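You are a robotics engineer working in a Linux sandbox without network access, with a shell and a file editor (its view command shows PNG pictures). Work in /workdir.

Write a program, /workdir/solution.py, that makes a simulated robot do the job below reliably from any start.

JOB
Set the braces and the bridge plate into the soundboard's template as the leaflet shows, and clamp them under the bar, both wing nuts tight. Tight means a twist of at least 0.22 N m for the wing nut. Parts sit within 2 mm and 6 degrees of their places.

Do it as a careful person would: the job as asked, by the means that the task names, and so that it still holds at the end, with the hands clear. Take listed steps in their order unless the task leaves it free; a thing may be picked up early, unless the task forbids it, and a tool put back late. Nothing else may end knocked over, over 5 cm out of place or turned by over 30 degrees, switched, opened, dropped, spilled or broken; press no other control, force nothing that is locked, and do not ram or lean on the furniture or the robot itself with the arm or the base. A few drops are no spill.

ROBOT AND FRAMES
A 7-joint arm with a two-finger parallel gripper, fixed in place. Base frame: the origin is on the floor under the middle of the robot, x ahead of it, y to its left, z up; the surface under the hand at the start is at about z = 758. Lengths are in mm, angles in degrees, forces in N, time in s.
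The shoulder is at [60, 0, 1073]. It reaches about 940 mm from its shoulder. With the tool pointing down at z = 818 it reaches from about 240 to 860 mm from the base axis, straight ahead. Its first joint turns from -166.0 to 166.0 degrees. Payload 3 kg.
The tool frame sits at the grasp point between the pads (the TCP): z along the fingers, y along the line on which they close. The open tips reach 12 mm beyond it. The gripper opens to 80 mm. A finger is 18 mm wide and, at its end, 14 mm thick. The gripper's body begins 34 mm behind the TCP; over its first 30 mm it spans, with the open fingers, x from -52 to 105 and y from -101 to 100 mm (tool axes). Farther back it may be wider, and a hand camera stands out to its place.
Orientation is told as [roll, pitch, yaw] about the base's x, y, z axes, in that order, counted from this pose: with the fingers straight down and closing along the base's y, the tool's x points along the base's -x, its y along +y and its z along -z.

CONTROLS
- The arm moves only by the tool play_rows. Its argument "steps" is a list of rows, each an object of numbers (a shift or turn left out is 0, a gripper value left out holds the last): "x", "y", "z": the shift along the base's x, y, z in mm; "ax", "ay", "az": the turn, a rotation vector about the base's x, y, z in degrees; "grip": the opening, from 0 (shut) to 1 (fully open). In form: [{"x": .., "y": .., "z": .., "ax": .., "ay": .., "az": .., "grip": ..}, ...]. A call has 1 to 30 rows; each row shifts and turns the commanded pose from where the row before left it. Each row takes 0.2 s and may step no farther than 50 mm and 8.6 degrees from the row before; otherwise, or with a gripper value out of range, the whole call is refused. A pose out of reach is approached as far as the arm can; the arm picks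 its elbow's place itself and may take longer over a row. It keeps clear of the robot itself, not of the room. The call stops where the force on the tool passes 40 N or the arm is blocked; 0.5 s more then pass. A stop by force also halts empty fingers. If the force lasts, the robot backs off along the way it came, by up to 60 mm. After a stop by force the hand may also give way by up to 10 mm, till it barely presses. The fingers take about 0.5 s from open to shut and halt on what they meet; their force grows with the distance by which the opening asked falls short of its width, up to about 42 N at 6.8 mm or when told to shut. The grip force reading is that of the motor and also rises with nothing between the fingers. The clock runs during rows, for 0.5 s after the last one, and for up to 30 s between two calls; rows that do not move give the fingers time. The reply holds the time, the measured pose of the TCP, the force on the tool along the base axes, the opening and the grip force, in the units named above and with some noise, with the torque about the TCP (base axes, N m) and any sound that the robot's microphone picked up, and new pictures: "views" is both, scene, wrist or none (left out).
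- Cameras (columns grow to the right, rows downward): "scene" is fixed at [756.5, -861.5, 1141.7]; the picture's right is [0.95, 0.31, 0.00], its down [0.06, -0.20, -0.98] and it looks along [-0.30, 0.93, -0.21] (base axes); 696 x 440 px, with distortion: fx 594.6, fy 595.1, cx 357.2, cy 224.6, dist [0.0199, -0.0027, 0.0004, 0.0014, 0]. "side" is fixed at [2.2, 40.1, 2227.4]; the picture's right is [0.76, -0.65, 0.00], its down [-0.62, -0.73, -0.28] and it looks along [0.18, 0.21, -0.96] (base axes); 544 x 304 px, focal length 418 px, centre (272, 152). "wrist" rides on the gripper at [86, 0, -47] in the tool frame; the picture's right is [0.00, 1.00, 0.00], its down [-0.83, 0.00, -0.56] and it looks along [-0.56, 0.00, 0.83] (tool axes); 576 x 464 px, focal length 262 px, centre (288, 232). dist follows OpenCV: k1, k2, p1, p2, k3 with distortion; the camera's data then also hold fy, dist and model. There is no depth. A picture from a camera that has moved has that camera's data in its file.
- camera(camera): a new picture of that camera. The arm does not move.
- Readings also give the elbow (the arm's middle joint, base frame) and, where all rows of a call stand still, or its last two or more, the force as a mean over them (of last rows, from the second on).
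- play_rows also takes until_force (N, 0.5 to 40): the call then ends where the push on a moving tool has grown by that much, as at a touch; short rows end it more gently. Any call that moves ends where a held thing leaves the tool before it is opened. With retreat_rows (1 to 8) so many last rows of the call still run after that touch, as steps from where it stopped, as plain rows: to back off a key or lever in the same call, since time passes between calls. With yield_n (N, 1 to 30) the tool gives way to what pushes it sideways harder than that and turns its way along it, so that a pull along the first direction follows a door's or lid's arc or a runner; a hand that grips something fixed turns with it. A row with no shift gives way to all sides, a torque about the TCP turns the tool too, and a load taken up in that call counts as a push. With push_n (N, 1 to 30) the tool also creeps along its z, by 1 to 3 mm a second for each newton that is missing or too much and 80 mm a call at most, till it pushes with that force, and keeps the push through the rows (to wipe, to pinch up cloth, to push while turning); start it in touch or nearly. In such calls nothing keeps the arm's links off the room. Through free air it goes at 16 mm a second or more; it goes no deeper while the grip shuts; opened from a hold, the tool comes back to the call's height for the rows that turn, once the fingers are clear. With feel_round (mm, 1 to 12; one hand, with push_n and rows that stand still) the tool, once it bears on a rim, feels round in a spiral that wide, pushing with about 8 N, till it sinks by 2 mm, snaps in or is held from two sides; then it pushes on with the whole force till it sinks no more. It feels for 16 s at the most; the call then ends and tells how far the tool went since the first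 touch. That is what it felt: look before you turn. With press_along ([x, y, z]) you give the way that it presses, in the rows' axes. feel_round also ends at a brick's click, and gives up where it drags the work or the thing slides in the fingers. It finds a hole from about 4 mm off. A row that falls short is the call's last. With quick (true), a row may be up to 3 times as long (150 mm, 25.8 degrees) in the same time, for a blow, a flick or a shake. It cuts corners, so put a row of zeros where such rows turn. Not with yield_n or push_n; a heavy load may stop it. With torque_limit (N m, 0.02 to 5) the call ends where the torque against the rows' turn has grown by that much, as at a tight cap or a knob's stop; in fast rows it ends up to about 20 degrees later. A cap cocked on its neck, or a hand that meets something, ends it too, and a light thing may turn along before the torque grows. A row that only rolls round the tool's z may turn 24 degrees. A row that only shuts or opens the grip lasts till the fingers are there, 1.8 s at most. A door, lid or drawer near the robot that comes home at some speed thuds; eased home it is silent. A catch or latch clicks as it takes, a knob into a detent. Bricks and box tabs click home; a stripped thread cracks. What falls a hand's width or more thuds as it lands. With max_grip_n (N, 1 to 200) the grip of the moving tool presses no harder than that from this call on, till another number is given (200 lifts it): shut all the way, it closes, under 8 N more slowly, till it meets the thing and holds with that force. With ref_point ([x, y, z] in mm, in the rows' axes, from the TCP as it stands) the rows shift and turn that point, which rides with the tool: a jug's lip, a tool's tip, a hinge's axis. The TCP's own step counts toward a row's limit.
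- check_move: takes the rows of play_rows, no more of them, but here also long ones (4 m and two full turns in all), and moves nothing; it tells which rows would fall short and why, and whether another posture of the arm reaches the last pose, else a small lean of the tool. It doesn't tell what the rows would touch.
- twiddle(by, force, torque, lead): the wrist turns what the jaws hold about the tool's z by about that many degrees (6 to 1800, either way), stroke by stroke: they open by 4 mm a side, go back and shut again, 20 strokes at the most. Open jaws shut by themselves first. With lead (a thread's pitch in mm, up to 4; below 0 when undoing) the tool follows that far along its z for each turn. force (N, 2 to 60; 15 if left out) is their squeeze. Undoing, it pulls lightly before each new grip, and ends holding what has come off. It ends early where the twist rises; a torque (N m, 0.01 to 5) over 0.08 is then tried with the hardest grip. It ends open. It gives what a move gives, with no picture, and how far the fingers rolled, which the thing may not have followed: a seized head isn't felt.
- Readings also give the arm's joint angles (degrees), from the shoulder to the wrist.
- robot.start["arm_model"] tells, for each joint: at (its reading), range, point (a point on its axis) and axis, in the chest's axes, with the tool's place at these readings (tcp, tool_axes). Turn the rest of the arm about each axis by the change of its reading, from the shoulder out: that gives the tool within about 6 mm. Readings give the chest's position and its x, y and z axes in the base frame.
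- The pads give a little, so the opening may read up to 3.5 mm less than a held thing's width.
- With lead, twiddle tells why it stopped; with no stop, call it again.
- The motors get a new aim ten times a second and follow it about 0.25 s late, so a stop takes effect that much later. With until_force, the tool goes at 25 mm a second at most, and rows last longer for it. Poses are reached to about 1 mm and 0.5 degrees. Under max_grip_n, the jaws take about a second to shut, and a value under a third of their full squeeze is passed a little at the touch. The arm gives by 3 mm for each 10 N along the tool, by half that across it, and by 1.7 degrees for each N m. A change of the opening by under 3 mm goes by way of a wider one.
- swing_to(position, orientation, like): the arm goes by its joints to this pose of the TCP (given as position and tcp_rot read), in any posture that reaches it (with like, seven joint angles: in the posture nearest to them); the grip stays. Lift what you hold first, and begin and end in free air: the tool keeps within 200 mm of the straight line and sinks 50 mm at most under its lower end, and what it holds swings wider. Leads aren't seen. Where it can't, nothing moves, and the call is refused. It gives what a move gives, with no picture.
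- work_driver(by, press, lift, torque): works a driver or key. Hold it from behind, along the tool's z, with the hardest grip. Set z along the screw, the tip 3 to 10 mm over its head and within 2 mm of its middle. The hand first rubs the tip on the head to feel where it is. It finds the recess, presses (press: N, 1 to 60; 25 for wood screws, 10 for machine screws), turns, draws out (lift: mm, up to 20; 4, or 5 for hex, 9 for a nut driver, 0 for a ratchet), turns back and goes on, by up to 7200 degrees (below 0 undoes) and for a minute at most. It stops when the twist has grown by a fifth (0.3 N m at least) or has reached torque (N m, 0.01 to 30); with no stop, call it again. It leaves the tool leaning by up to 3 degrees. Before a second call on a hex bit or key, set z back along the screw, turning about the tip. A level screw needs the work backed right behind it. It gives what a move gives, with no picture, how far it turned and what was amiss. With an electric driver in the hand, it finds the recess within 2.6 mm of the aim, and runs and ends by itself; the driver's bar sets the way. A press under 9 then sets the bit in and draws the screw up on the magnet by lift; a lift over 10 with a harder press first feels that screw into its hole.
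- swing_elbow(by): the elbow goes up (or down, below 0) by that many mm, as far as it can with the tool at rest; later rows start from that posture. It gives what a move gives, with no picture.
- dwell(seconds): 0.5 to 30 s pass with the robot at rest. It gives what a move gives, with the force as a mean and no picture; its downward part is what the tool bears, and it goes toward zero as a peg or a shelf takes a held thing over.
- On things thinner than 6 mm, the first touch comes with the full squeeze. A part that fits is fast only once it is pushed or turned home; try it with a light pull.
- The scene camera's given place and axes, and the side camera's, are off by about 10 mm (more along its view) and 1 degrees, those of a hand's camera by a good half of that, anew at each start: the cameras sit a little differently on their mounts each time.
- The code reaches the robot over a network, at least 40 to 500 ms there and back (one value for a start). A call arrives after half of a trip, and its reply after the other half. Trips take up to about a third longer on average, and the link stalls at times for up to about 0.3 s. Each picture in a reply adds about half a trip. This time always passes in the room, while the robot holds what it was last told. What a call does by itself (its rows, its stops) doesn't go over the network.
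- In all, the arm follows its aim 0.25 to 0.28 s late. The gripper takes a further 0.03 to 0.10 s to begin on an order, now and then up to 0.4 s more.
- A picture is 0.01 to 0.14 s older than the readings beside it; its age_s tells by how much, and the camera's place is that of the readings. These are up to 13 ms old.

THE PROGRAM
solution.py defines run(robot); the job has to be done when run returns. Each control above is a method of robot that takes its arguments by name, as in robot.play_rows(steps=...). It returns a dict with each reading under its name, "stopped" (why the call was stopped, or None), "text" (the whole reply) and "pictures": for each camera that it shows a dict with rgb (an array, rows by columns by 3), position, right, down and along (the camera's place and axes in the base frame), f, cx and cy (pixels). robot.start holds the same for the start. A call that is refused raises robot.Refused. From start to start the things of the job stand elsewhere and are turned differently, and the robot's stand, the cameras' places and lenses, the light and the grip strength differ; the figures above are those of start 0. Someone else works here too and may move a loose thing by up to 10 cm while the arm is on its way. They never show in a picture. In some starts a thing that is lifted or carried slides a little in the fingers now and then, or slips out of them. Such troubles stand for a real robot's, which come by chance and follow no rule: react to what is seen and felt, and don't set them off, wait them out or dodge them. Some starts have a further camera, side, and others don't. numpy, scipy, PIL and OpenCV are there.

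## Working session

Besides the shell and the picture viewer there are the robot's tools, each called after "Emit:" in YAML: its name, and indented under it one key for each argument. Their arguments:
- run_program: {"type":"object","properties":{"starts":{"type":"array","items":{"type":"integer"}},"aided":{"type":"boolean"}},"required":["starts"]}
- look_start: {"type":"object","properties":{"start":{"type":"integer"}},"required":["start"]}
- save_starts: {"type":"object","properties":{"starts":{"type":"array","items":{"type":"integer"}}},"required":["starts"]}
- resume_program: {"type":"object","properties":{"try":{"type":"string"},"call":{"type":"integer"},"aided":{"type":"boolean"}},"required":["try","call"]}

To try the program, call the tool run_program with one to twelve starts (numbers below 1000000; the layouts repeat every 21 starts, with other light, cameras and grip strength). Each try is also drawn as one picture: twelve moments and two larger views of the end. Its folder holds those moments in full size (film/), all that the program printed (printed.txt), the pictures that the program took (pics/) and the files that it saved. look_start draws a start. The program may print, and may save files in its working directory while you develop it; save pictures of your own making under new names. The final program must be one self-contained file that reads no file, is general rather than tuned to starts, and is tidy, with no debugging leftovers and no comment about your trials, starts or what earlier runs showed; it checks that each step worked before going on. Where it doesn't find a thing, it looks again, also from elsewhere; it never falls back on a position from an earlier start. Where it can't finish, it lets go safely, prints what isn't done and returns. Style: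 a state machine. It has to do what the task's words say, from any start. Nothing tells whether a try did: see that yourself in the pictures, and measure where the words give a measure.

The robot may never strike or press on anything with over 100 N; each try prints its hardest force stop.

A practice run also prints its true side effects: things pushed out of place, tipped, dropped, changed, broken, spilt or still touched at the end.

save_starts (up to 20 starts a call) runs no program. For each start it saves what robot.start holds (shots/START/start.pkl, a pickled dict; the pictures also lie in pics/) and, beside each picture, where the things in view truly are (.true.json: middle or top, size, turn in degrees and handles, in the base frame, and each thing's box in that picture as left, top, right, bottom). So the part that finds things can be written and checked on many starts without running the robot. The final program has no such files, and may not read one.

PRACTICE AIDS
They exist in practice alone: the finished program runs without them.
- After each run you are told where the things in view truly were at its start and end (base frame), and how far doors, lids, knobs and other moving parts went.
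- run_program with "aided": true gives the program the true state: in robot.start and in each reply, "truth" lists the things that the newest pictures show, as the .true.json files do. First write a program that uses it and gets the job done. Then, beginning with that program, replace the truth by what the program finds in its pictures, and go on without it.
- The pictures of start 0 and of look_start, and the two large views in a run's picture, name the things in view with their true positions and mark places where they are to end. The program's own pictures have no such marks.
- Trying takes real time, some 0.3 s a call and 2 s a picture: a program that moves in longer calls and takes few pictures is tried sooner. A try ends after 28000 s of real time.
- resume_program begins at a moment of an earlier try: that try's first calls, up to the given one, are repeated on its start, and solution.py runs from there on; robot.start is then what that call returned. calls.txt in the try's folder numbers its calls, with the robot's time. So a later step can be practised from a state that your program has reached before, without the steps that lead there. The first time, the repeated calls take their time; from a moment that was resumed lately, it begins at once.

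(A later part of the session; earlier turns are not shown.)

```bash
cd /workdir; python3 dev/show3.py 3 068_start357:13 068_start357:14 068_start357:15 068_start357:16 068_start357:45 068_start357:46; cat dev/show3.py; cat dev/redo.py
```

```text
# show3.py cols RUN:pic ...  (full pictures from several runs)
from load import *
ims=[];Rs={}
for a in sys.argv[2:]:
    r,i=a.split(':'); R=Rs.setdefault(r,None) or Run(r); Rs[r]=R
    im=bgr(R.view(int(i))); cv2.putText(im,a,(5,25),0,0.7,(0,255,255),2); ims.append(im)
tile(ims,int(sys.argv[1]))
# rebuild a logged run's bench at a picture number
from dry import *
from load import Run,KN,bgr,tile,wire
def bench_at(R,pic):
    st=[s[2] for s in R.d['shots']]
    b0=R.benches[0]; B=Bench([R.view(i) for i in range(b0[4]) if st[i] in('calibrate','survey')])
    B.rests=[Thing(REST,raised(p,-14)) for k,p in b0[1] if k==PLATE.name]
    b=[b for b in R.benches if b[4]<=pic][-1]; i=b[4]
    while st[i-1] in('calibrate','survey') and b[4]-i<(12 if b is b0 else 11): i-=1
    views=[R.view(k) for k in range(i,b[4])]
    B.update(views,[KN[k] for k in b[3]]); B.seated=[Thing(KN[k],p) for k,p in b[2]]
    return B,views
def job_for(B,shoulder,n=1):
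    job=Job.__new__(Job); sol.Arm=lambda r:FakeArm(shoulder); job.__init__(None); job.bench=B; job.steps=job.steps[-n:]; return job
def tell(job):
    try: nxt=job.choose()
    except Trouble as e: return str(e)
    t=job.part
    if nxt==job.slide_clear: sl=job.slide[0]; h,l=heading_and_lean(t.stance@sl.hold); return ('rake' if sl.play else 'pinch' if sl.pinch else 'press',sl.gap,sl.hold[:3,3].round(),round(h),l.round(),job.slide[1][:2,3].round())
    if nxt!=job.take: return nxt.__name__
    g=job.grasp; h,l=heading_and_lean(t.stance@g.hold); return ('take',round(g.cost),g.hold[:3,3].round(),round(h),l.round(),g.aside)
```

View /workdir/dev/t.png

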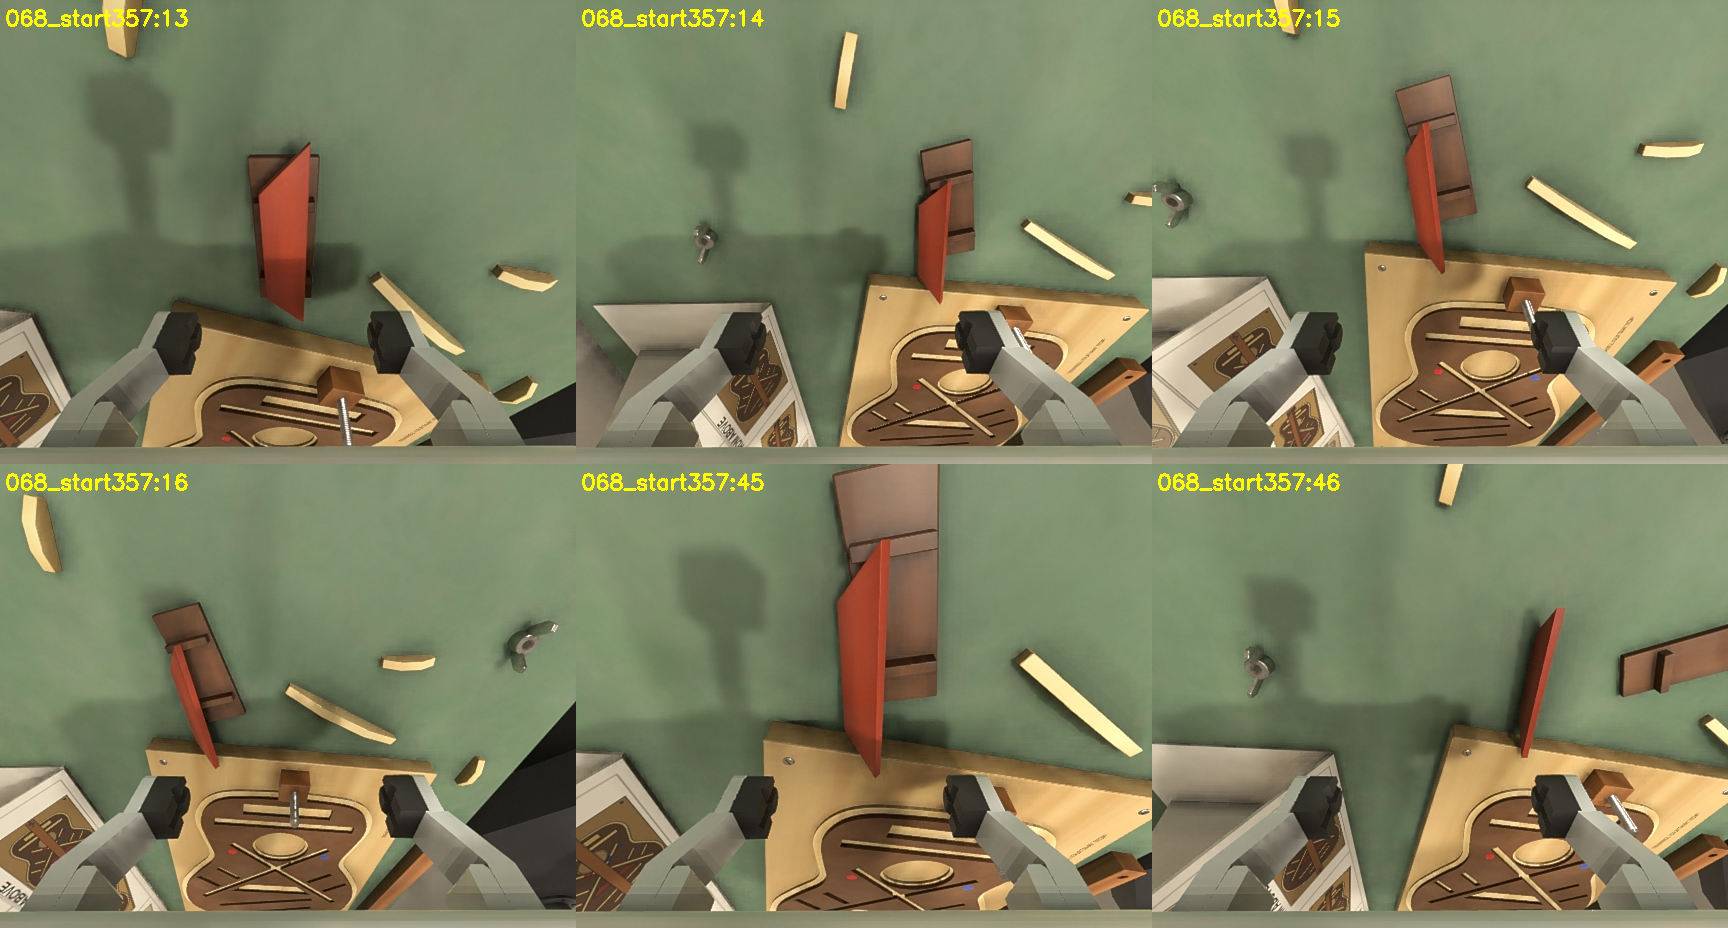

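```bash
cd /workdir; sed -n 330,630p dev/src/60_job.py; cat dev/src/50_arm.py
```

```text
    # ------------------------------------------------------------------------ handling

    def slide_clear(self):
        """Slides a part that the fingers cannot get round into the open."""
        arm, part = self.arm, self.part
        slide, shift, goal = self.slide
        tool = self.hover(slide.hold)
        self.misses = 0
        self.trail += line(part.pose, goal, 5)
        if slide.play:
            self.come_down(tool, slide.gap)
            start = arm.aim
            arm.play(line(start, shift @ start, 5), until_force=8)
            arm.follow(line(arm.aim, start, 3)[:1])
        elif slide.pinch:
            self.come_down(tool, slide.gap)
            arm.grip(LIGHT_GRIP)
            arm.play(line(arm.aim, raised(shift @ arm.aim, 1), 5), until_force=8)
            arm.set_gap(slide.gap)
        else:
            self.come_near(tool, slide.gap)
            depth = 11 if part.kind.colour == 'steel' else 4
            if not arm.lower(tool[2, 3] - depth, 2) or arm.tool[2, 3] > tool[2, 3] + 3:
                raise Trouble(f'the top of the {part.kind.name} is not felt')
            arm.press([arm.aim] * 4, 7)
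            top = arm.aim
            for stage in line(top, shift @ top, 16):
                arm.press(line(arm.aim, raised(stage, arm.aim[2, 3] - top[2, 3]), 4), 7)
                if arm.tool[2, 3] < top[2, 3] - 3:
                    break
        arm.rise(30)
        return self.search

    def take(self):
        arm, part, grasp = self.arm, self.part, self.grasp
        self.in_doubt |= part.pose[2, 3] > BOARD_TOP + 1
        tool = self.hover(grasp.askew @ grasp.hold)
        self.misses += 1
        self.come_down(tool, grasp.gap)
        if part.kind.tilt:
            arm.lower(arm.tool[2, 3] - 4, 3, 0.7)
        arm.grip(LIGHT_GRIP if part.kind.tilt else FULL_GRIP)
        self.check_grip()
        offset = step_between(grasp.hold, inv(part.stance @ grasp.askew) @ arm.tool)
        self.hold = pose(offset[0], 0, offset[2]) @ grasp.hold
        self.bench.loose.remove(part)
        hangs_at_crossing = part.kind is BLUE and offset_from(part, grasp.seat)[:2].max() < 8
        if not hangs_at_crossing:
            self.sources[part.kind] = part.stance
            arm.rise(12)
            self.check_grip()
        self.misses = 0
        return self.press_home if hangs_at_crossing else self.carry

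    def carry(self):
        kind = self.part.kind
        if kind is NUT and not self.grasp.aside:
            stud = self.steps[0][1][:3, 3]
            turn = self.stroke_end(stud) + 180 - heading_and_lean(self.hold)[0]
            self.grasp.seat = pose(*stud, turn)
            for place in way_round_board(self.held.pose[:2, 3], stud):
                turn = bearing(place - self.arm.shoulder[:2]) + 45 - heading_and_lean(self.hold)[0]
                self.travel(pose(*place, 22, turn) @ self.hold)
        self.travel(raised(self.grasp.seat @ self.hold, approach_height(kind)))
        if self.grasp.aside:
            return self.put_aside
        return {PLATE: self.ease_in, BLUE: self.cross, NUT: self.start_nut}.get(kind, self.seat)

    def line_up(self, attempt):
        """Brings the held part just above its seat. Returns the tool's pose for the seated part."""
        arm, height = self.arm, approach_height(self.part.kind)
        if attempt:
            arm.rise(self.grasp.seat[2, 3] + height - self.held.pose[2, 3])
        self.check_grip()
        goal = self.grasp.seat @ self.hold
        above = raised(goal, height - 3)
        arm.follow([*line(arm.aim, above, 10), above])
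        arm.correct(above, 0.5)
        return goal

    def put_aside(self):
        """Lets go of a part in the open, or where a toppled one tips back onto its foot."""
        kind, place = self.part.kind, self.grasp.seat
        self.arm.lower(self.line_up(0)[2, 3] - 14, 3)
        self.arm.rise(1)
        self.let_go()
        if place[2, 3] == BOARD_TOP:
            self.trail = [landing(kind, place).pose]
        return self.search

    def push_in(self, slack):
        """Lowers the held part and feels round wherever it bears on a rim. Tells whether it is down."""
        arm, goal = self.arm, self.grasp.seat @ self.hold
        home = goal[2, 3]
        for _ in range(4):
            arm.lower(home - 3, 3)
            before = arm.tool[2, 3]
            if before > home + 1:
                arm.press([arm.aim] * 2, 8, feel_round=4 if self.part.kind is CLAMP else 3)
            if norm((arm.tool - goal)[:2, 3]) > 5:
                break
            if arm.tool[2, 3] < home + slack:
                return True
            if arm.tool[2, 3] > before - 1.5:
                break
        return False

    def seat(self):
        for attempt in range(3):
            self.line_up(attempt)
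            if self.push_in(1 + 0.5 * attempt):
                return self.check_seated
        self.in_doubt = True
        raise Trouble(f'the {self.part.kind.name} does not go into its place')

    def ease_in(self):
        """Leads the plate round a small spiral under a light push.

        It is so thin that the fingertips meet the template before its sinking can be felt.
        They are lifted just clear of it, so as not to catch on a slot when they open.
        """
        arm, goal = self.arm, self.line_up(0)
        arm.lower(goal[2, 3] - 2, 2, 1)
        middle = raised(goal, arm.aim[2, 3] - goal[2, 3])
        spiral = [apply(pose(yaw=900 * share), (1.8 * share, 0, 0)) for share in np.linspace(0, 1, 27) ** 0.6]
        arm.press([*(pose(*point) @ middle for point in spiral), middle, middle], 4)
        clear = arm.tool[2, 3] + 0.35
        for lift in (1.6, 0.6, 0.6):
            if arm.tool[2, 3] < clear:
                arm.rise(lift)
        return self.check_seated

    def cross(self):
        """Meshes the notches of the cross braces, one direction after the other.

        Dragged across its width, the red brace would roll over. So the blue one is set down beside
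        the red one's notch until its own takes hold, and only then slid along the red one.
        """
        arm, seat, home = self.arm, self.grasp.seat, self.line_up(0)[2, 3]
        for along in NOTCH_TRIALS:
            above = seat @ pose(along, 3, RED.height + 2) @ self.hold
            arm.rise(above[2, 3] - arm.tool[2, 3])
            arm.correct(above, 0.4)
            arm.lower(home + 4, 2, 1)
            if arm.tool[2, 3] < home + NOTCH_DEPTH + 3:
                break
        else:
            self.in_doubt = True
            raise Trouble('the notches of the cross braces do not mesh')
        for sweep in (-2.6, 2):
            if arm.tool[2, 3] < home + 1.5:
                break
            beside = (inv(seat) @ self.held.pose)[1, 3]
            past, centred = (pose(*seat[:3, 1] * (across - beside)) @ arm.aim for across in (sweep, 0))
            arm.press([arm.aim, *line(arm.aim, past, 0.6), past, past, *line(past, centred, 0.6)], 4)
        self.push_in(1)
        return self.check_seated

    def press_home(self):
        """Seats the blue brace from where it hangs at the crossing."""
        arm, goal = self.arm, self.grasp.seat @ self.hold
        for _ in range(2):
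            arm.play(line(arm.aim, raised(goal, arm.tool[2, 3] - goal[2, 3]), 1.5), until_force=5)
            if self.push_in(1.5):
                return self.check_seated
        self.in_doubt = True
        raise Trouble(f'the {BLUE.name} does not go into its place')

    def check_seated(self):
        self.let_go()
        self.in_doubt |= self.steps[1][0] is CLAMP
        self.part = Thing(self.part.kind, self.grasp.seat)
        self.bench.loose.append(self.part)
        views = self.look_round(self.part.pose, min(self.part.kind.length, 230))
        return self.choose if shows_seated(self.part, views) else self.search

    # ------------------------------------------------------------------------ the nuts

    def stroke_end(self, stud):
        """The heading at which a clockwise stroke of the wrist ends."""
        return bearing(stud - self.arm.shoulder) - 45

    def start_nut(self):
        """Sets the nut on its stud and turns it under a light push until the thread takes it."""
        arm, axis = self.arm, self.grasp.seat[:2, 3]
        for attempt in range(3):
            goal = self.line_up(attempt)
            arm.lower(goal[2, 3] - 7, 3)
            if attempt:
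                arm.press([arm.aim] * 2, 5, feel_round=2)
            arm.press(screw(arm.aim, axis, 180, 0, 8), 4)
            if arm.tool[2, 3] < goal[2, 3] - 3.5:
                nut = Thing(NUT, pose(*axis, self.held.pose[2, 3], bearing(self.held.pose[:3, 0])))
                arm.set_gap(TURNING_GAP)
                self.hold = None
                self.step_done(nut)
                self.slack_nuts = [thing for thing in self.bench.seated[::-1] if thing.kind is NUT]
                return self.run_nut_down
            arm.rise(approach_height(NUT))
            arm.follow(screw(arm.aim, axis, -180, 0, 8))
        raise Trouble('the wing nut does not go onto its stud')

    def run_nut_down(self):
        """Half a turn at a time, with the fingers on the hub, until the nut is tight."""
        arm, nut = self.arm, self.slack_nuts[0]
        axis, last = nut.pose[:2, 3], self.stroke_end(nut.pose[:3, 3])

        def tool_at(turn):
            return hand_pose(*axis, NUT_SEAT + TIP + 4, last + turn)

        def turn_left():
            return (heading_and_lean(arm.aim)[0] - last + 60) % 360 - 60

        if norm(arm.tool[:2, 3] - axis) > 15 or arm.tool[2, 3] > STUD_TOP + 30:
            self.travel(raised(tool_at(90), 40), TURNING_GAP)
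            arm.lower(tool_at(90)[2, 3], 5, 5)
        arm.follow(line(arm.aim, tool_at(turn_left()), 5))
        arm.correct(tool_at(turn_left()), 0.5)
        for _ in range(MAX_STROKES):
            turn = (bearing(nut.pose[:3, 0]) - last - 30) % 180 + 30
            arm.follow(screw(arm.aim, axis, turn_left() - turn, arm.aim[2, 3] - tool_at(0)[2, 3], 22.5))
            arm.play([arm.aim], [0])
            if arm.gap < NUT.width - 4:
                self.bench.seated.remove(nut)
                self.slack_nuts = []
                self.steps.insert(0, (NUT, pose(*axis, STUD_TOP)))
                self.trail = [nut.pose]
                raise Trouble('the wing nut has come off its stud')
            pace = 22.5 if nut.pose[2, 3] > NUT_SEAT + 2.5 else 9
            tight = (arm.play(screw(arm.aim, axis, turn, turn * THREAD_PITCH / 360, pace), torque_limit=0.2)
                     and self.tighten(axis, turn_left() + 15))
            z = nut.pose[2, 3] - (turn - turn_left()) * THREAD_PITCH / 360
            nut.pose = pose(*axis, max(z, NUT_SEAT), last + turn_left())
            arm.set_gap(TURNING_GAP)
            if tight and z < NUT_SEAT + 4:
                arm.rise(45)
                self.slack_nuts.pop(0)
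                return self.choose
            if tight:
                break
        raise Trouble('the wing nut does not get tight on the bar')

    def tighten(self, axis, angle):
        """Turns on in small steps, by an angle at most. Tells whether the nut is tight."""
        arm = self.arm
        for tool in screw(arm.aim, axis, max(angle, 3), 0, 3):
            if arm.reading['torque'][2] > TIGHT - 0.05 and arm.twist() > TIGHT:
                return True
            arm.follow([tool])
        return False

    # ------------------------------------------------------------------------ trouble and end

    def clear_hand(self):
        """Sets what the hand holds down where it came from, and lifts the empty hand."""
        arm = self.arm
        if self.hold is not None and arm.gap > self.grasp.width - 3.6:
            kind, room = self.part.kind, self.bench.room()
            ways = [place @ self.hold for place in (self.sources[kind], *clearings(kind, room))]
            back = next((tool for tool in ways if within_reach(tool, arm.shoulder) and
                         room.admits(tool, finger_points(self.grasp.gap), 1)), ways[0])
            self.travel(raised(back, 15))
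            arm.lower(back[2, 3] - 4, 3)
            self.let_go()
        elif self.hold is not None:
            self.trail = last_stretch(self.trail, self.held.pose)
        elif arm.gap > 1:
            arm.set_gap(arm.gap + 2 * RELEASE_SLACK)
        self.hold = None
        if self.bench:
            arm.rise_to(130)

    def recover(self):
        had_part = self.hold is not None
        self.clear_hand()
        if self.bench is None:
            self.arm.adopt(np.eye(4), self.arm.stated_mount)
            return self.find_board
        self.arm.unwind(hand_pose(*PARKING_POSE))
        if self.slack_nuts:
            return self.run_nut_down
        near_first = self.steps[0][0] is NUT
        return self.search if self.trail and (had_part or self.setbacks % 2 == near_first) else self.survey

    def finish(self):
        try:
            self.clear_hand()
        except Trouble:
            self.arm.lower(TIP, 3, 5)
            self.arm.set_gap(self.arm.gap + 2 * RELEASE_SLACK)
            self.hold = None
        if self.bench:
            self.travel(hand_pose(*PARKING_POSE), FULL_GAP)


def run(robot):
    Job(robot).run()
# ---------------------------------------------------------------------------- the arm

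FELL_SHORT = 'out of reach, approached as far as the arm can'


class Arm:
    """Moves the tool to poses in the board frame and takes pictures."""

    def __init__(self, robot):
        self.robot = robot
        self.reading = robot.start
        # The stated mount may lie ahead of the nominal one, along the camera's view.
        nominal = self.read_pose() @ NOMINAL_MOUNT
        ahead = (robot.start['pictures']['wrist']['position'][2] - nominal[2, 3]) / nominal[2, 2]
        self.stated_mount = NOMINAL_MOUNT @ pose(z=ahead)
        self.board, self.mount = np.eye(4), self.stated_mount
        self.bias = np.zeros(6)
        self.first_view = self.view_of(robot.start)
        self.aim = self.tool
        model = robot.start['arm_model']
        self.shoulder_in_base = np.add(robot.start['chest position'], model['point'][0])

    def read_pose(self):
        return hand_pose(*self.reading['position'], *self.reading['tcp_rot'][::-1])

    @property
    def tool(self):
        """The measured pose of the tool, in agreement with the camera's poses."""
        return inv(self.board) @ stepped(self.read_pose(), self.bias)

    @property
    def shoulder(self):
        return apply(inv(self.board), self.shoulder_in_base)

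    @property
    def gap(self):
        return self.reading['finger_gap']

    def adopt(self, board, mount):
        self.aim = inv(board) @ self.board @ self.aim
        self.board, self.mount = board, mount

    def view_of(self, reply):
        view = View(reply['pictures']['wrist'], self.gap, self.stated_mount, self.board, self.mount)
        self.bias = step_between(self.read_pose(), view.tool_in_base)
        return view

    def look(self):
        """Lets the arm come to rest and takes a picture."""
        self.play([self.aim], views='wrist')
        return self.view_of(self.reading)

    def rows(self, path, gaps=None):
        rows = []
        for i, (start, end) in enumerate(zip([self.aim, *path], path)):
            step = step_between(self.board @ start, self.board @ end)
            rows.append(dict(zip(('x', 'y', 'z', 'ax', 'ay', 'az'), map(float, step))))
            if gaps is not None and i < len(gaps) and gaps[i] is not None:
                rows[-1]['grip'] = float(np.clip(gaps[i] / FULL_GAP, 0, 1))
        return rows

    def play(self, path, gaps=None, **options):
        """Goes through poses, one in each row. Returns why it stopped early, or None."""
        rows = self.rows(path, gaps)
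        for first in range(0, len(rows), 30):
            self.reading = self.robot.play_rows(steps=rows[first:first + 30], **options)
            stopped = self.reading['stopped'] or self.reading.get(FELL_SHORT)
            if stopped:
                self.aim = self.tool
                if 'left the tool' in stopped:
                    raise Trouble('the part has left the hand')
                return stopped
        self.aim = self.tool if 'push_n' in options else path[-1]
        return None

    def follow(self, path, gaps=None, **options):
        stopped = self.play(path, gaps, **options)
        if stopped:
            raise Trouble(f'the arm was stopped ({stopped})')

    def raise_elbow(self):
        """Left alone, the elbow drifts to one side until the first joint runs out of travel."""
        if abs(self.reading['joint angles'][2]) > 20:
            self.reading = self.robot.swing_elbow(by=300)
            self.aim = self.tool

    def unwind(self, place):
        """Takes an arm that is wound up back to its plain posture, at a place high in the air."""
        if abs(self.reading['joint angles'][2]) > 70:
            high = raised(self.aim, max(place[2, 3] - self.aim[2, 3], 0))
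            self.play(line(self.aim, high) + arc(high, place, self.shoulder))
            position, orientation = self.reading['position'], self.reading['tcp_rot']
            like = [bearing(position - self.shoulder_in_base), 10, 0, 110, 0, 60, -45]
            with suppress(self.robot.Refused):
                self.reading = self.robot.swing_to(position=position, orientation=orientation, like=like)
            self.aim = self.tool

    def set_gap(self, gap):
        """Sets the opening. Fingertips that catch on something are lifted off it."""
        if self.play([self.aim], [gap]):
            self.follow([raised(self.aim, 1.5)] * 3, [None, None, gap])

    def grip(self, force):
        self.follow([self.aim], [0], max_grip_n=force)

    def rise(self, height):
        self.follow(line(self.aim, raised(self.aim, height), 15))

    def rise_to(self, z):
        """Goes up to a height, and away from the robot where its own body is in the way."""
        for away in (0, 60, 60):
            shift = pose(*apply(pose(yaw=bearing(self.aim[:3, 3] - self.shoulder)), (away, 0, 0)))
            stopped = self.play(line(self.aim, raised(shift @ self.aim, max(z - self.aim[2, 3], 0)), 15))
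            if "robot's body" not in (stopped or ''):
                break

    def correct(self, goal, tolerance):
        """Makes up for the error with which the free arm has come to rest at a goal."""
        for bound in tolerance * np.array([1, 2, 3]):
            error = step_between(self.tool, goal)
            if norm(error[:3]) < bound and norm(error[3:]) < bound / 2:
                return
            self.aim = self.tool
            if self.play([*line(self.aim, goal, 3), goal], until_force=5):
                return

    def lower(self, z, force, pace=1.5):
        """Goes straight down to a height. Tells whether it touched something on the way."""
        goal = raised(self.aim, z - self.tool[2, 3])
        return self.play(line(self.aim, goal, pace), until_force=force) is not None

    def press(self, path, force, **options):
        """Goes through poses while pushing straight down. Returns why it stopped early, or None."""
        return self.play(path, push_n=force, press_along=[0, 0, -1], **options)

    def twist(self):
        """The torque against a clockwise turn, as a mean of some readings."""
        torques = []
        for _ in range(3):
            self.follow([self.aim])
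            torques.append(self.reading['torque'][2])
        return np.mean(torques)
```

```bash
cd /workdir; sed -n 1,300p dev/src/40_plan.py
```

```text
# ---------------------------------------------------------------------------- planning

WORK_AREA = (620.0, 350.0)
CLUTTER_HEIGHT, WALL_HEIGHT = 30.0, 2000.0
MIN_STRETCH, MAX_STRETCH = 230.0, 708.0
MAX_WRIST_TURN = 140.0
MIN_WRIST_BEND = -14.0
UPPER_ARM, FOREARM = 327.0, 393.0
RELEASE_SLACK = 2.5
OVERHANG = 1.5
EASY = 12               # the cost under which a grasp needs no preparing
# The gripper's body, the box on its one side, the camera on its other, and the wrist.
BODY_POINTS = np.concatenate([
    *(lattice((-x, x), (-y, y), (z, z), 8)
      for x, y, z in ((19, 96, -34), (23, 102, -43), (27, 102, -65), (32, 102, -100))),
    lattice((-53, -28), (-19, 19), (-84, -43), 9),
    *(lattice((x, x), (-19, 19), (z, z), 8) for x, z in (
        (40, -78), (55, -70), (68, -60), (78, -53), (88, -46), (98, -56), (108, -68), (92, -86))),
    *(at_height(circle(58, 12), z) for z in (-110, -180, -260))])


@cache
def finger_points(gap):
    """Points on the fingers: across their tips and some sections, and along their edges."""
    points = []
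    for z, inner, outer, half in FINGER_LEVELS[:3]:
        points.append(lattice((-half, half), (gap / 2 + inner, gap / 2 + outer), (z, z), 2.5))
    points.append(lattice((-10, 10), (gap / 2 + 2, gap / 2 + 22), (-16, -16), 4))
    points = np.concatenate(points)
    edges = [np.linspace(*np.split(block, 2), 8).reshape(-1, 3) for block in finger_blocks(gap)]
    return np.concatenate([points, points * (1, -1, 1), *edges])


def within_reach(tool, shoulder):
    return (stretch(tool, shoulder) < MAX_STRETCH and norm((tool[:3, 3] - shoulder)[:2]) > 230 and
            abs(wrist_turn(tool, shoulder)) < MAX_WRIST_TURN and wrist_place(tool, shoulder)[2] > 115 and
            wrist_bend(tool, shoulder) > MIN_WRIST_BEND)


def strain(tool, shoulder):
    """A cost for poses near the limits of the arm."""
    return (max(stretch(tool, shoulder) - 660, 0) / 6 +
            max(abs(wrist_turn(tool, shoulder)) - 110, 0) / 10)


class Bench:
    """What is known to stand where."""

    def __init__(self, views):
        free = carve(views, 0)[0]
        wall, front = np.argmax(free.sum(0) > 60), np.argmax(free.sum(1) > 200)
        right, back = (WORK_AREA - MAP_ORIGIN).astype(int)
        leaflet = find_leaflet(free)
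        self.surface = np.zeros(MAP_SHAPE, bool)
        self.surface[front + 3:, wall + 3:] = True
        stand = apply(leaflet, lattice((-212, 212), (0, 200), (0, 0), 500))
        self.surface &= ~footprint([FIXTURE[0].corners, stand], 2)
        self.leaflet = footprint([stand])
        self.region = self.surface.copy()
        self.region[back:] = self.region[:, right:] = False
        self.fixed = np.zeros(MAP_SHAPE, np.float32)
        self.fixed[:, :wall] = WALL_HEIGHT
        for depth in range(0, 140, 3):
            step = apply(leaflet, lattice((-214, 214), (depth, 200), (0, 0), 500))
            self.fixed[footprint([step])] = (depth + 3) / LEAFLET_SLOPE
        for solid in FIXTURE:
            self.fixed[footprint([solid.corners])] = solid.corners[:, 2].max()
        for polygon, height in ((TEMPLATE, TEMPLATE_TOP), (SOUND_HOLE, BOARD_TOP)):
            cv2.fillPoly(self.fixed, [np.round(polygon - MAP_ORIGIN).astype(np.int32)], height)
        self.loose, self.seated, self.rests = [], [], []
        self.clutter = np.zeros(MAP_SHAPE, bool)

    def update(self, views, wanted):
        """Replaces the loose things by those that the views show. A rest that has moved becomes clutter."""
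        free, filled = carve(views, 3)
        self.loose = find_things(views, wanted, self.region)
        self.rests = [rest for rest in self.rests if free[footprint(rest.corners, -3)].mean() < 0.12]
        for thing in self.loose:
            if thing.kind is PLATE and thing.pose[2, 3] > REST.height / 2:
                self.rests = [Thing(REST, raised(thing.pose, -REST.height))]
        known = footprint([c for thing in self.loose + self.rests for c in thing.corners], 9)
        self.clutter = grown(grown(filled & self.surface & ~known, -2), 3)

    def add(self, thing):
        self.loose.append(thing)
        self.clutter &= ~footprint(thing.corners, 16)

    def has_seated(self, thing):
        """Whether a thing that is seen is one of those that are already in their seats."""
        return any(thing.kind in postures(other.kind) and norm((thing.pose - other.pose)[:2, 3]) < 12
                   for other in self.seated)

    def leads(self):
        """Trails for a part that is missing: through unknown things, the plate's rest and the board."""
        count, _, stats, centres = cv2.connectedComponentsWithStats(np.uint8(self.clutter & self.region))
        yaws = range(0, 180, 10)
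        points = [centres[i] + MAP_ORIGIN for i in range(1, count) if stats[i, 4] > 150]
        points += [rest.pose[:2, 3] for rest in self.rests]
        trails = [[pose(*point, 0, yaw) for yaw in yaws] for point in points]
        return trails + [[pose(*point, yaw) for point in lattice((x, x + 100), (y, y + 120), (24, 24), 25)
                          for yaw in yaws] for x in (-230, -110, 10, 130) for y in (-130, 10)]

    def floor(self, thing):
        """The map of where a thing may be slid to. Only a nut may go over a ledge."""
        level = self.surface if thing.pose[2, 3] < 5 else self.fixed == TEMPLATE_TOP
        if thing.kind.colour == 'steel':
            level = self.surface | footprint([FIXTURE[0].corners], 2)
        return level | footprint(thing.corners, 4)

    def terrain(self, without=None):
        """The heights of all that is known."""
        heights = self.fixed.copy()
        for thing in self.loose + self.seated + self.rests:
            for solid, corners in zip(thing.kind.solids, thing.corners) if thing is not without else ():
                cells = footprint([corners])
                places = at_height(np.argwhere(cells)[:, ::-1] + MAP_ORIGIN, 0)
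                tops = [(apply(thing.pose, face[0]) - places) @ normal / normal[2] for face, normal
                        in zip(solid.faces, solid.normals @ thing.pose[:3, :3].T) if normal[2] > 0.5]
                heights[cells] = np.maximum(heights[cells], np.min(tops, axis=0))
        return heights

    def ground(self):
        """The heights at which a part can have come to rest. The leaflet is too steep for that."""
        return np.where(self.leaflet, WALL_HEIGHT, self.terrain())

    def room(self, without=None):
        return Room(np.maximum(self.terrain(without), np.float32(CLUTTER_HEIGHT) * self.clutter))


class Room:
    """A height map for keeping the hand clear."""

    def __init__(self, heights):
        self.heights, self.padded = heights, {}

    def headroom(self, points, margin):
        """How high the lowest of some points is above what lies within a margin of it."""
        if margin not in self.padded:
            kernel = cv2.getStructuringElement(cv2.MORPH_ELLIPSE, (2 * margin + 1,) * 2)
            self.padded[margin] = cv2.dilate(self.heights, kernel)
        return np.min(points[:, 2] - sample(self.padded[margin], points[:, :2] - MAP_ORIGIN))

    @cached_property
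    def elbowroom(self):
        """The map of the distance to the wall or the leaflet, as far as it matters to the hand."""
        return np.minimum(cv2.distanceTransform(np.uint8(self.heights <= STUD_TOP), cv2.DIST_L2, 5), 130)

    def admits(self, tool, fingers, margin):
        return (self.headroom(apply(tool, fingers), margin) > 0.3 and
                self.headroom(apply(tool, BODY_POINTS), margin + 2) > 2)


def wrist_turn(tool, shoulder):
    """How far the wrist is turned from the middle of its range."""
    return wrap(heading_and_lean(tool)[0] - bearing(tool[:3, 3] - shoulder) - 45)


def wrist_place(tool, shoulder):
    """Where the wrist is when the arm holds this pose with the least stretch."""
    behind = tool[:3, 3] - 207 * tool[:3, 2]
    inward = shoulder - behind
    inward -= inward @ tool[:3, 2] * tool[:3, 2]
    return behind + 88 * inward / norm(inward)


def stretch(tool, shoulder):
    return norm(wrist_place(tool, shoulder) - shoulder)


def wrist_bend(tool, shoulder):
    """The angle by which the tool points below the line from the elbow to the wrist."""
    chord = wrist_place(tool, shoulder) - shoulder
    cosines = np.array([chord @ tool[:3, 2], (chord @ chord + FOREARM ** 2 - UPPER_ARM ** 2) / 2 / FOREARM])
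    to_tool, to_forearm = np.degrees(np.arccos(np.clip(cosines / norm(chord), -1, 1)))
    return to_tool - to_forearm


def drawn_in(tool, shoulder, room=None):
    """A pose for looking, moved toward the robot or away from it until it is within reach and clear."""
    for _ in range(30):
        reach = stretch(tool, shoulder)
        if MIN_STRETCH < reach < MAX_STRETCH - 3 and (
                room is None or room.admits(tool, finger_points(FULL_GAP), 10)):
            break
        back = (shoulder - tool[:3, 3])[:2] * (1 if reach > MIN_STRETCH else -1)
        tool = pose(*back / norm(back) * 10, 3) @ tool
    return tool


def line(start, goal, pace=45.0):
    """A straight path with at most that many mm from pose to pose."""
    step = step_between(start, goal)
    count = int(max(norm(step[:3]) / pace, norm(step[3:]) / 8)) + 1
    return [stepped(start, step * k / count) for k in range(1, count + 1)]


def screw(start, axis, angle, sink, pace):
    """A clockwise turn about a vertical axis, with at most that many degrees from pose to pose."""
    count = int(np.ceil(abs(angle) / pace))
    return [pose(*axis, -sink * k / count, -angle * k / count) @ pose(*-axis) @ start
            for k in range(1, count + 1)]


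def arc(start, goal, shoulder, inward=0.0, pace=45.0):
    """A path that swings round the shoulder and keeps the wrist within its range."""
    def polar(tool):
        offset = tool[:3, 3] - shoulder
        return np.r_[norm(offset[:2]), bearing(offset), offset[2], wrist_turn(tool, shoulder),
                     heading_and_lean(tool)[1]]

    def cartesian(share):
        radius, azimuth, z, turn, *lean = first + share * change
        radius -= inward * np.sin(np.pi * share)
        place = shoulder + apply(pose(z=z, yaw=azimuth), (radius, 0, 0))
        return stepped(hand_pose(*place, azimuth + turn + 45), np.r_[0, 0, 0, lean])

    first, change = polar(start), polar(goal) - polar(start)
    change[1] = wrap(change[1])
    sweep = np.radians(change[1]) * max(first[0], first[0] + change[0])
    length = norm([abs(change[0]) + np.pi * inward, sweep, change[2]])
    turn = np.hypot(change[1] + change[3], norm(change[4:]))
    count = int(max(length, 6 * turn) / pace) + 1
    return [cartesian(k / count) for k in range(1, count + 1)]


def plan_route(start, goal, room, shoulder, points, pace):
    """The lowest clear way up, across and down for some points of the tool frame."""
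    high = max(start[2, 3], goal[2, 3])
    options = product((0, 12, 25, 40, 60, 90, 130, 180, 240), (0, 60, 130, 200))
    for lift, inward in sorted(options, key=lambda option: option[0] + option[1] / 2):
        ends = [raised(end, max(min(high, 80) + lift - end[2, 3], 0)) for end in (start, goal)]
        fine = arc(*ends, shoulder, inward, 12)
        margin = [min(10, 1 + min(k, len(fine) - 1 - k)) for k in range(len(fine))]
        if all(norm((tool[:3, 3] - shoulder)[:2]) > 220 and room.headroom(apply(tool, points), m) > 7
               for tool, m in zip(fine, margin)):
            return (line(start, ends[0], pace) + [ends[0]] + arc(*ends, shoulder, inward, pace) +
                    [ends[1]] + line(ends[1], goal, pace))
    raise Trouble('no clear way is found')


def way_round_board(start, stud):
    """Places over the level bench by which a nut gets to a stud; a fall does least harm there."""
    side = np.sign(stud[0])
    if norm(start, np.inf) < 225 and abs(start[1]) < 142:
        return []
    front = [(x, -185) for x in side * np.array([-265, 0, 265]) if side * x > side * start[0]]
    return np.array([*front * bool(side * start[0] < 225 and (start[1] < 142 or side * start[0] < 0)),
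                     (side * 265, 0)])


def last_stretch(trail, end):
    """The poses of a trail that led up to a pose on it. A fall is noticed about that late."""
    distances = np.array([norm(step_between(place, end)) for place in trail])
    return [place for place, distance in zip(trail[:distances.argmin()], distances) if distance < 110] + [end]


# The tool's pose in a part's frame, and what lies between the pads there. The hand may come askew by
# some turn, with an excess of opening; the part then turns to the pads as they close.
Hold = namedtuple('Hold', 'tool width cost askew excess', defaults=[np.eye(4), 0])


@dataclass
class Grasp:
    """A hold, the opening to come with, and where the part goes: to its seat, or aside first."""
    hold: np.ndarray
    askew: np.ndarray
    width: float
    gap: float
    seat: np.ndarray
    cost: float
    aside: bool = False


def end_holds(kind):
    """Ways to grip a toppled nut or finger brace by its ends, with the lowest corners of the pads.

    The hand leans toward the part's top, so that leaning the other way turns the part upright.
    A nut that has one wing in the air is not held well by a hand that leans far.
    """
    ways = []
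    for lean, way in product(range(0, 49, 4), (1, -1)):
        tool = hand_pose(0, 0, 0.5, 90 - 90 * way, way * lean) @ pose(way * PAD_HALF_WIDTH, 0, -TIP)
        if kind.tilt:
            corner = pose(np.interp(lean, (0, 16, 48), (13, 7.5, 5.5)))
            ways.append(Hold(corner @ tool, kind.width, lean / 16 + EASY * (kind.tilt == 90 and lean > 16)))
        elif lean >= 32:
            corner = pose(0, 5.5 - kind.width / 2, kind.height - BRACE_END, 90)
            ways.append(Hold(corner @ tool, kind.length, (48 - lean) / 8))
    return sorted(ways, key=lambda way: way.cost)


def holds_at(places, tips):
    """Holds at some places (x, y, skew, width, height, cost), with the fingertips at some heights."""
    ways = []
    for place, tip, way, pitch in product(places, tips, (1, -1), range(-40, 41, 8)):
        x, y, skew, width, height, cost = place
        slant = abs(np.sin(np.radians(pitch)))
        depth = height - tip - 0.5 * PAD_HALF_WIDTH * slant
        if depth >= 2.8:
            tool = hand_pose(x, y, tip + PAD_HALF_WIDTH * slant, 90 - 90 * way + skew, pitch) @ pose(z=-TIP)
```

```bash
cd /workdir; sed -n 300,580p dev/src/40_plan.py
```

```text
            tool = hand_pose(x, y, tip + PAD_HALF_WIDTH * slant, 90 - 90 * way + skew, pitch) @ pose(z=-TIP)
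            ways.append(Hold(tool, width, cost + abs(pitch) / 4 + max(8 - depth, 0)))
    return sorted(ways, key=lambda way: way.cost)


def offsets(limit):
    return np.arange(-(limit // 5), limit // 5 + 1) * 5


@cache
def holds(kind):
    """Ways to grip a part across its width so that its pose in the hand is known, the best first."""
    if kind.toppled_from in (NUT, FINGER):
        return end_holds(kind)
    limit, tips, skews = kind.length / 2 - 12, (5.5, 10.5), (0,)
    if kind is NUT:
        limit, tips, skews = 0, (2,), (0, -14, 14, -28, 28)
    elif kind is PLATE:
        limit, tips = 10, (2,)
    elif kind is CLAMP:
        limit = 45
    elif kind.toppled_from:
        limit, tips = kind.length / 2 - taper(kind.length) - 4, (2,)
    # Gripped far from its notch, the blue brace pivots in the fingers and jams at the crossing.
    best_x, weight = {CLAMP: (0, 0.3), BLUE: (10, 0.2)}.get(kind, (0, 0.06))
    return holds_at([(x, 0, skew, kind.width, kind.top(abs(x) + 5), abs(x - best_x) * weight + abs(skew) / 7)
                     for x, skew in product(offsets(limit), skews)
                     if not (kind.mark and abs(x - NOTCH_X) < 12)], tips)


def askew_holds(kind, hold):
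    """Ways to come to a hold with the hand leaning toward one finger or, on a short part, also turned."""
    tips = (hold.tool @ pose(z=TIP))[:3, 3]
    depth = kind.top(tips[0]) - tips[2]
    overlap = min(depth, kind.height)
    middle = pose(*tips[:2], kind.top(tips[0]) - overlap / 2)
    ways = []
    for roll, skew in product((0, -9, 9, -18, 18), (0, -15, 15, -30, 30) if kind is FINGER else (0,)):
        rise, slant = np.abs(np.tan(np.radians([roll, skew])))
        if (roll or skew) and depth - rise * hold.width / 2 > 3.5:
            ways.append(Hold(hold.tool, hold.width, hold.cost + 4 + abs(roll) / 2 + abs(skew) / 5,
                             middle @ pose(yaw=skew, roll=roll) @ inv(middle),
                             rise * overlap + slant * (2 * PAD_HALF_WIDTH + 4)))
    return ways


@cache
def rough_holds(kind):
    """Ways to get a part out of a tight or far place: high up, where it tapers, by its ends or askew."""
    if kind is PLATE:
        ways = holds_at([(x, 0, 0, kind.width, kind.height, 0) for x in offsets(25)], (2, -1, -4, -7))
    elif kind.colour == 'spruce':
        standing = kind.toppled_from or kind
        width_at = (lambda x: kind.width) if kind.width == standing.width else standing.top
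        places = [(x, (width_at(abs(x) - 5) - kind.width) / 2, 0, width_at(abs(x) - 5), kind.top(abs(x) + 5),
                   abs(x) / 30) for x in offsets(kind.length / 2 - 8)]
        if kind.length < FULL_GAP:
            end = kind.length / 2
            places.append((0, (width_at(end) - kind.width) / 2, 90, kind.length, kind.top(end), 1))
        ways = holds_at(places, (2, 4.5, 7, 10))
    else:
        return holds(kind)
    if not kind.toppled_from:
        ways += [way for hold in ways if hold.width == kind.width for way in askew_holds(kind, hold)]
    return sorted(ways, key=lambda way: way.cost)


def plan_grasp(thing, seats, room, shoulder, limit=np.inf, ways=holds):
    """The best grasp under a cost that suits both where a part lies and one of its seats."""
    kind, stance, best = thing.kind, thing.stance, None
    margins = {5: 0, 3: 2, 2: 6, 1: 14}
    roll = abs(thing.pose[2, 1]) if abs(thing.pose[2, 1]) > 0.1 and kind.colour != 'steel' else 0
    bulge, sag = kind.height * roll, kind.width / 2 * roll
    for hold, width, cost, askew, excess in ways(kind):
        if cost >= limit:
            break
        gaps = {margin: round(width + excess + bulge) + 2 * margin + 2 for margin in margins}
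        headroom = room.headroom(apply(stance @ askew @ hold, finger_points(gaps[1])), 1)
        lift = np.clip(0.5 + sag - headroom, 0, 2)
        hold, cost = raised(hold, lift - sag), cost + 2 * lift
        tool = stance @ askew @ hold
        if not (room.admits(tool, finger_points(gaps[1]), 1) and within_reach(tool, shoulder)):
            continue
        margin = next(m for m in margins if room.admits(tool, finger_points(gaps[m]), m))
        cost += margins[margin] + strain(tool, shoulder)
        for seat in seats:
            if cost >= limit:
                break
            there = raised(seat @ hold, 2 if kind is PLATE else 0)
            fingers = finger_points(round(width) + 2 * RELEASE_SLACK)
            spare = next((m for m in margins if room.admits(there, fingers, m)), None)
            if spare and within_reach(there, shoulder):
                total = cost + margins[spare] / 2 + strain(there, shoulder)
                if total < limit:
                    best = Grasp(hold, askew, width, gaps[margin], seat, total, bool(kind.toppled_from))
                    limit = total
    return best


def clearings(kind, room):
    """Poses in which a part lies free on the bench or on the tail of the template.

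    The fingertips may reach below the plate, so its poses are some way up.
    """
    if kind is PLATE:
        return [pose(-120, 0, TEMPLATE_TOP + 8, yaw) for yaw in (-90, -60, -120, 90, 60, 120)]
    places = [*product((-320, 320, -400, 400), (-40, -90, -140), (0,), (0, 180, 90, 270)),
              *product((-160,), (0,), (TEMPLATE_TOP,), (90, 270))]
    things = [Thing(kind, pose(*place)) for place in places]
    return [thing.pose for thing in things
            if thing.underside[:, 1].min() > -190 and room.headroom(thing.underside, 20) > -1]


def plan_detour(thing, stopovers, room, shoulder, limit=np.inf):
    """A grasp under a cost by which a part is only moved to a stopover, to be gripped anew."""
    grasp = plan_grasp(thing, stopovers, room, shoulder, limit - EASY / 2, rough_holds)
    return grasp and replace(grasp, cost=grasp.cost + EASY / 2, aside=True)


def landing(kind, ledge):
    """The brace on its foot, as it comes down from a ledge."""
    return Thing(kind.toppled_from, ledge @ pose(0, -9, -BOARD_TOP))


def ledges(kind, seats, room, shoulder):
    """Poses in which a toppled brace juts out over the board's edge, its foot outward.

    Let go there, it tips off and makes a quarter turn on its way down to the bench.
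    """
    length, width = BOARD_SIZE
    ways = [pose(yaw=yaw) @ pose(x, -across / 2 - OVERHANG, BOARD_TOP)
            for yaw, (along, across) in zip(range(0, 360, 90), [(length, width), (width, length)] * 2)
            for x in np.linspace(15 - along / 2, along / 2 - 15, 7)]
    strip = lattice((-kind.length / 2 - 5, kind.length / 2 + 5), (-25, -4), (1 - BOARD_TOP,) * 2, 4)
    clear = [way for way in ways if room.headroom(apply(way, strip), 3) > 0 and
             room.headroom(Thing(kind, way).underside, 3) > -1]
    return [way for way in clear if plan_grasp(landing(kind, way), seats, room, shoulder, EASY)] or clear


def footings(thing, room, shoulder):
    """Poses in which a toppled nut or finger brace is turned back up, on an end of the board.

    There the hand can lean far. A nut rights itself if it is let go nearly upright.
    """
    kind = thing.kind
    if kind.toppled_from is FINGER:
        turn = raised(set_down(kind.solids, pose(roll=90)), 11)
        return [pose(side * (220 - kind.height), y, BOARD_TOP, 90 * side) @ turn
                for side in (-1, 1) for y in (-80, 80)]
    for tilt in (5, 15, 25):
        turn = set_down(kind.solids, pose(pitch=tilt - kind.tilt))
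        ways = [pose(side * 193, y, BOARD_TOP, 90 + 90 * side + yaw) @ turn
                for side in (-1, 1) for y in (-90, 90) for yaw in (-30, 0, 30)]
        if plan_grasp(thing, ways, room, shoulder, EASY):
            break
    return ways


def goals_for(thing, seats, room, shoulder):
    """Where a part goes next: to its seat, or first to where it gets back on its foot.

    A nut that is upside down takes two moves, the first of which lays it on its wings.
    """
    if thing.kind.tilt == 180:
        return [place @ set_down(thing.kind.solids, pose(pitch=-35)) for place in clearings(thing.kind, room)]
    if thing.kind.toppled_from in (NUT, FINGER):
        return footings(thing, room, shoulder)
    return ledges(thing.kind, seats, room, shoulder) if thing.kind.toppled_from else seats


@dataclass
class Slide:
    """A way to slide a part: the fingers pinch it, press on its top, or rake it along from one side.

    It holds the tool's first pose and the directions to go in, both in the part's frame. A rake
    goes some way (the play) before the part has turned to it (by the skew) and moves along.
    """
    hold: np.ndarray
    gap: float
    angles: tuple
    play: float = 0.0
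    skew: float = 0.0
    may_topple: bool = False
    pinch: bool = False


def pinches():
    """Ways to drag a nut by the ends of both wings, or by the faces of one."""
    ends = [(hand_pose(0, y, 10, heading + skew), 46)
            for y, skew in ((0, 0), (0, -14), (0, 14), (-4, 0), (4, 0)) for heading in (90, -90)]
    faces = [(hand_pose(x, 0, 8, heading), 12) for x in (-20, 20) for heading in (0, 180)]
    leans = sorted(product((0, -12, 12, -24, 24, -36, 36), (0, -9, 9, -18, 18)),
                   key=lambda lean: abs(lean[0]) + 3 * abs(lean[1]))
    return [Slide(tips @ pose(0, 0, 0, 0, *lean) @ pose(z=-TIP), gap, tuple(range(0, 360, 15)), pinch=True)
            for lean in leans for tips, gap in ends * (not lean[1]) + faces]


@cache
def rakes(kind):
    """Ways to push on a part's flank with the sides of both fingers, the best first.

    A tall part tilts until it lies against fingers that lean over it.
    """
    gap = float(np.clip(kind.length - 46, 4, 70))
    ways = []
    for x, side, skew, way, lean in product(
            (0, -gap / 3, gap / 3), (90, -90), (0, -12, 12, -24, 24), (1, -1), range(0, 33, 8)):
        play = (6 + (gap / 2 + 14 + abs(x)) * abs(np.tan(np.radians(skew))) +
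                (kind.height - 2) * np.tan(np.radians(lean)))
        tool = (pose(yaw=skew) @ pose(x, yaw=side) @
                hand_pose(1 - play - kind.width / 2, 0, 2.5, 90 - 90 * way, way * lean) @
                pose(way * PAD_HALF_WIDTH, 0, -TIP))
        topples = np.tan(np.radians(lean)) > 0.65 * kind.width / kind.height
        ways.append((abs(x) / 4 + lean + abs(skew), Slide(tool, gap, (side + skew,), play, skew, topples)))
    return [slide for _, slide in sorted(ways, key=lambda way: way[0])]


@cache
def presses(kind):
    """Ways to press on a part with the fingertips, the best first.

    A tall part tips over unless it goes mostly along its length.
    """
    angles = tuple(angle for angle in np.arange(28) * 90 / 7
                   if abs(np.sin(np.radians(angle))) <= 0.9 * kind.width / kind.height)
    flat = max(kind.length / 2 - taper(kind.length) - 10, 0)
    brink = flat and flat + 14
    leans = [(0, 0), *((pitch, 0) for pitch in (-10, 10, -20, 20, -30, 30)),
             *((0, roll) for roll in (-8, 8, -16, 16))]
    ways = []
    for x, y, heading, (pitch, roll) in product(
            {0, -flat, flat, -brink, brink}, (0, -4, 4, -8, 8), range(0, 360, 30), leans):
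        if not (y and (pitch or roll)):
            lowest = pose(8 * np.sign(pitch), 12 * np.sign(roll), -TIP)
            tool = hand_pose(x, y, kind.height, heading, pitch, roll) @ lowest
            ways.append((abs(x) / 20 + abs(y) / 2 + abs(pitch) / 2 + abs(roll), Slide(tool, 0, angles)))
    return [slide for _, slide in sorted(ways, key=lambda way: way[0])]


def plan_slide(thing, room, floor, shoulder, merit, bold=True):
    """A short slide over the floor (a map) to a place that has some merit, or None.

    Returns the slide, the tool's shift and the part's new pose. A bold one may topple the part.
    """
    def shift(angle, distance):
        return pose(*apply(pose(yaw=bearing(thing.pose[:3, 0]) + angle), (distance, 0, 0)))

    def admitted(slide, angle=0, distance=0):
        tools = (shift(angle, d) @ stance @ slide.hold for d in np.arange(distance, -10, -10).clip(0))
        return all(within_reach(tool, shoulder) and room.admits(tool, finger_points(slide.gap), margin)
                   for tool in tools)

    stance, every = thing.stance, rakes(thing.kind)
    safe = [slide for slide in every if not slide.may_topple]
    square = [slide for slide in safe if not slide.skew]
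    from_above = pinches() if thing.kind is NUT else presses(thing.kind)
    resorts = [(every, 3), (from_above, 1)] + (thing.kind is NUT) * [(presses(NUT), 3), (presses(NUT), 1)]
    for slides, margin in [(square, 3), (safe, 3), (from_above, 3)] + bold * resorts:
        slides = [slide for slide in slides if admitted(slide)]
        ways = {(angle, slide.skew) for slide in slides for angle in slide.angles}
        for distance in range(15, 140, 10):
            found = []
            for angle, skew in sorted(ways):
                moved = Thing(thing.kind, shift(angle, distance) @ stance @ pose(yaw=skew))
                points = core(moved)[0] if thing.kind.tilt else moved.underside
                if (room.headroom(points, min(distance // 10, 3)) < -4 or
                        not sample(floor, points[:, :2] - MAP_ORIGIN).all()):
                    ways.remove((angle, skew))
                    continue
                slide = next((slide for slide in slides if angle in slide.angles and
                              admitted(slide, angle, distance + slide.play)), None)
                value = slide and merit(moved)
                if value:
                    found.append((value, slide, shift(angle, distance + slide.play), moved.pose))
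            if found:
                return max(found, key=lambda way: way[0])[1:]
    return None
```

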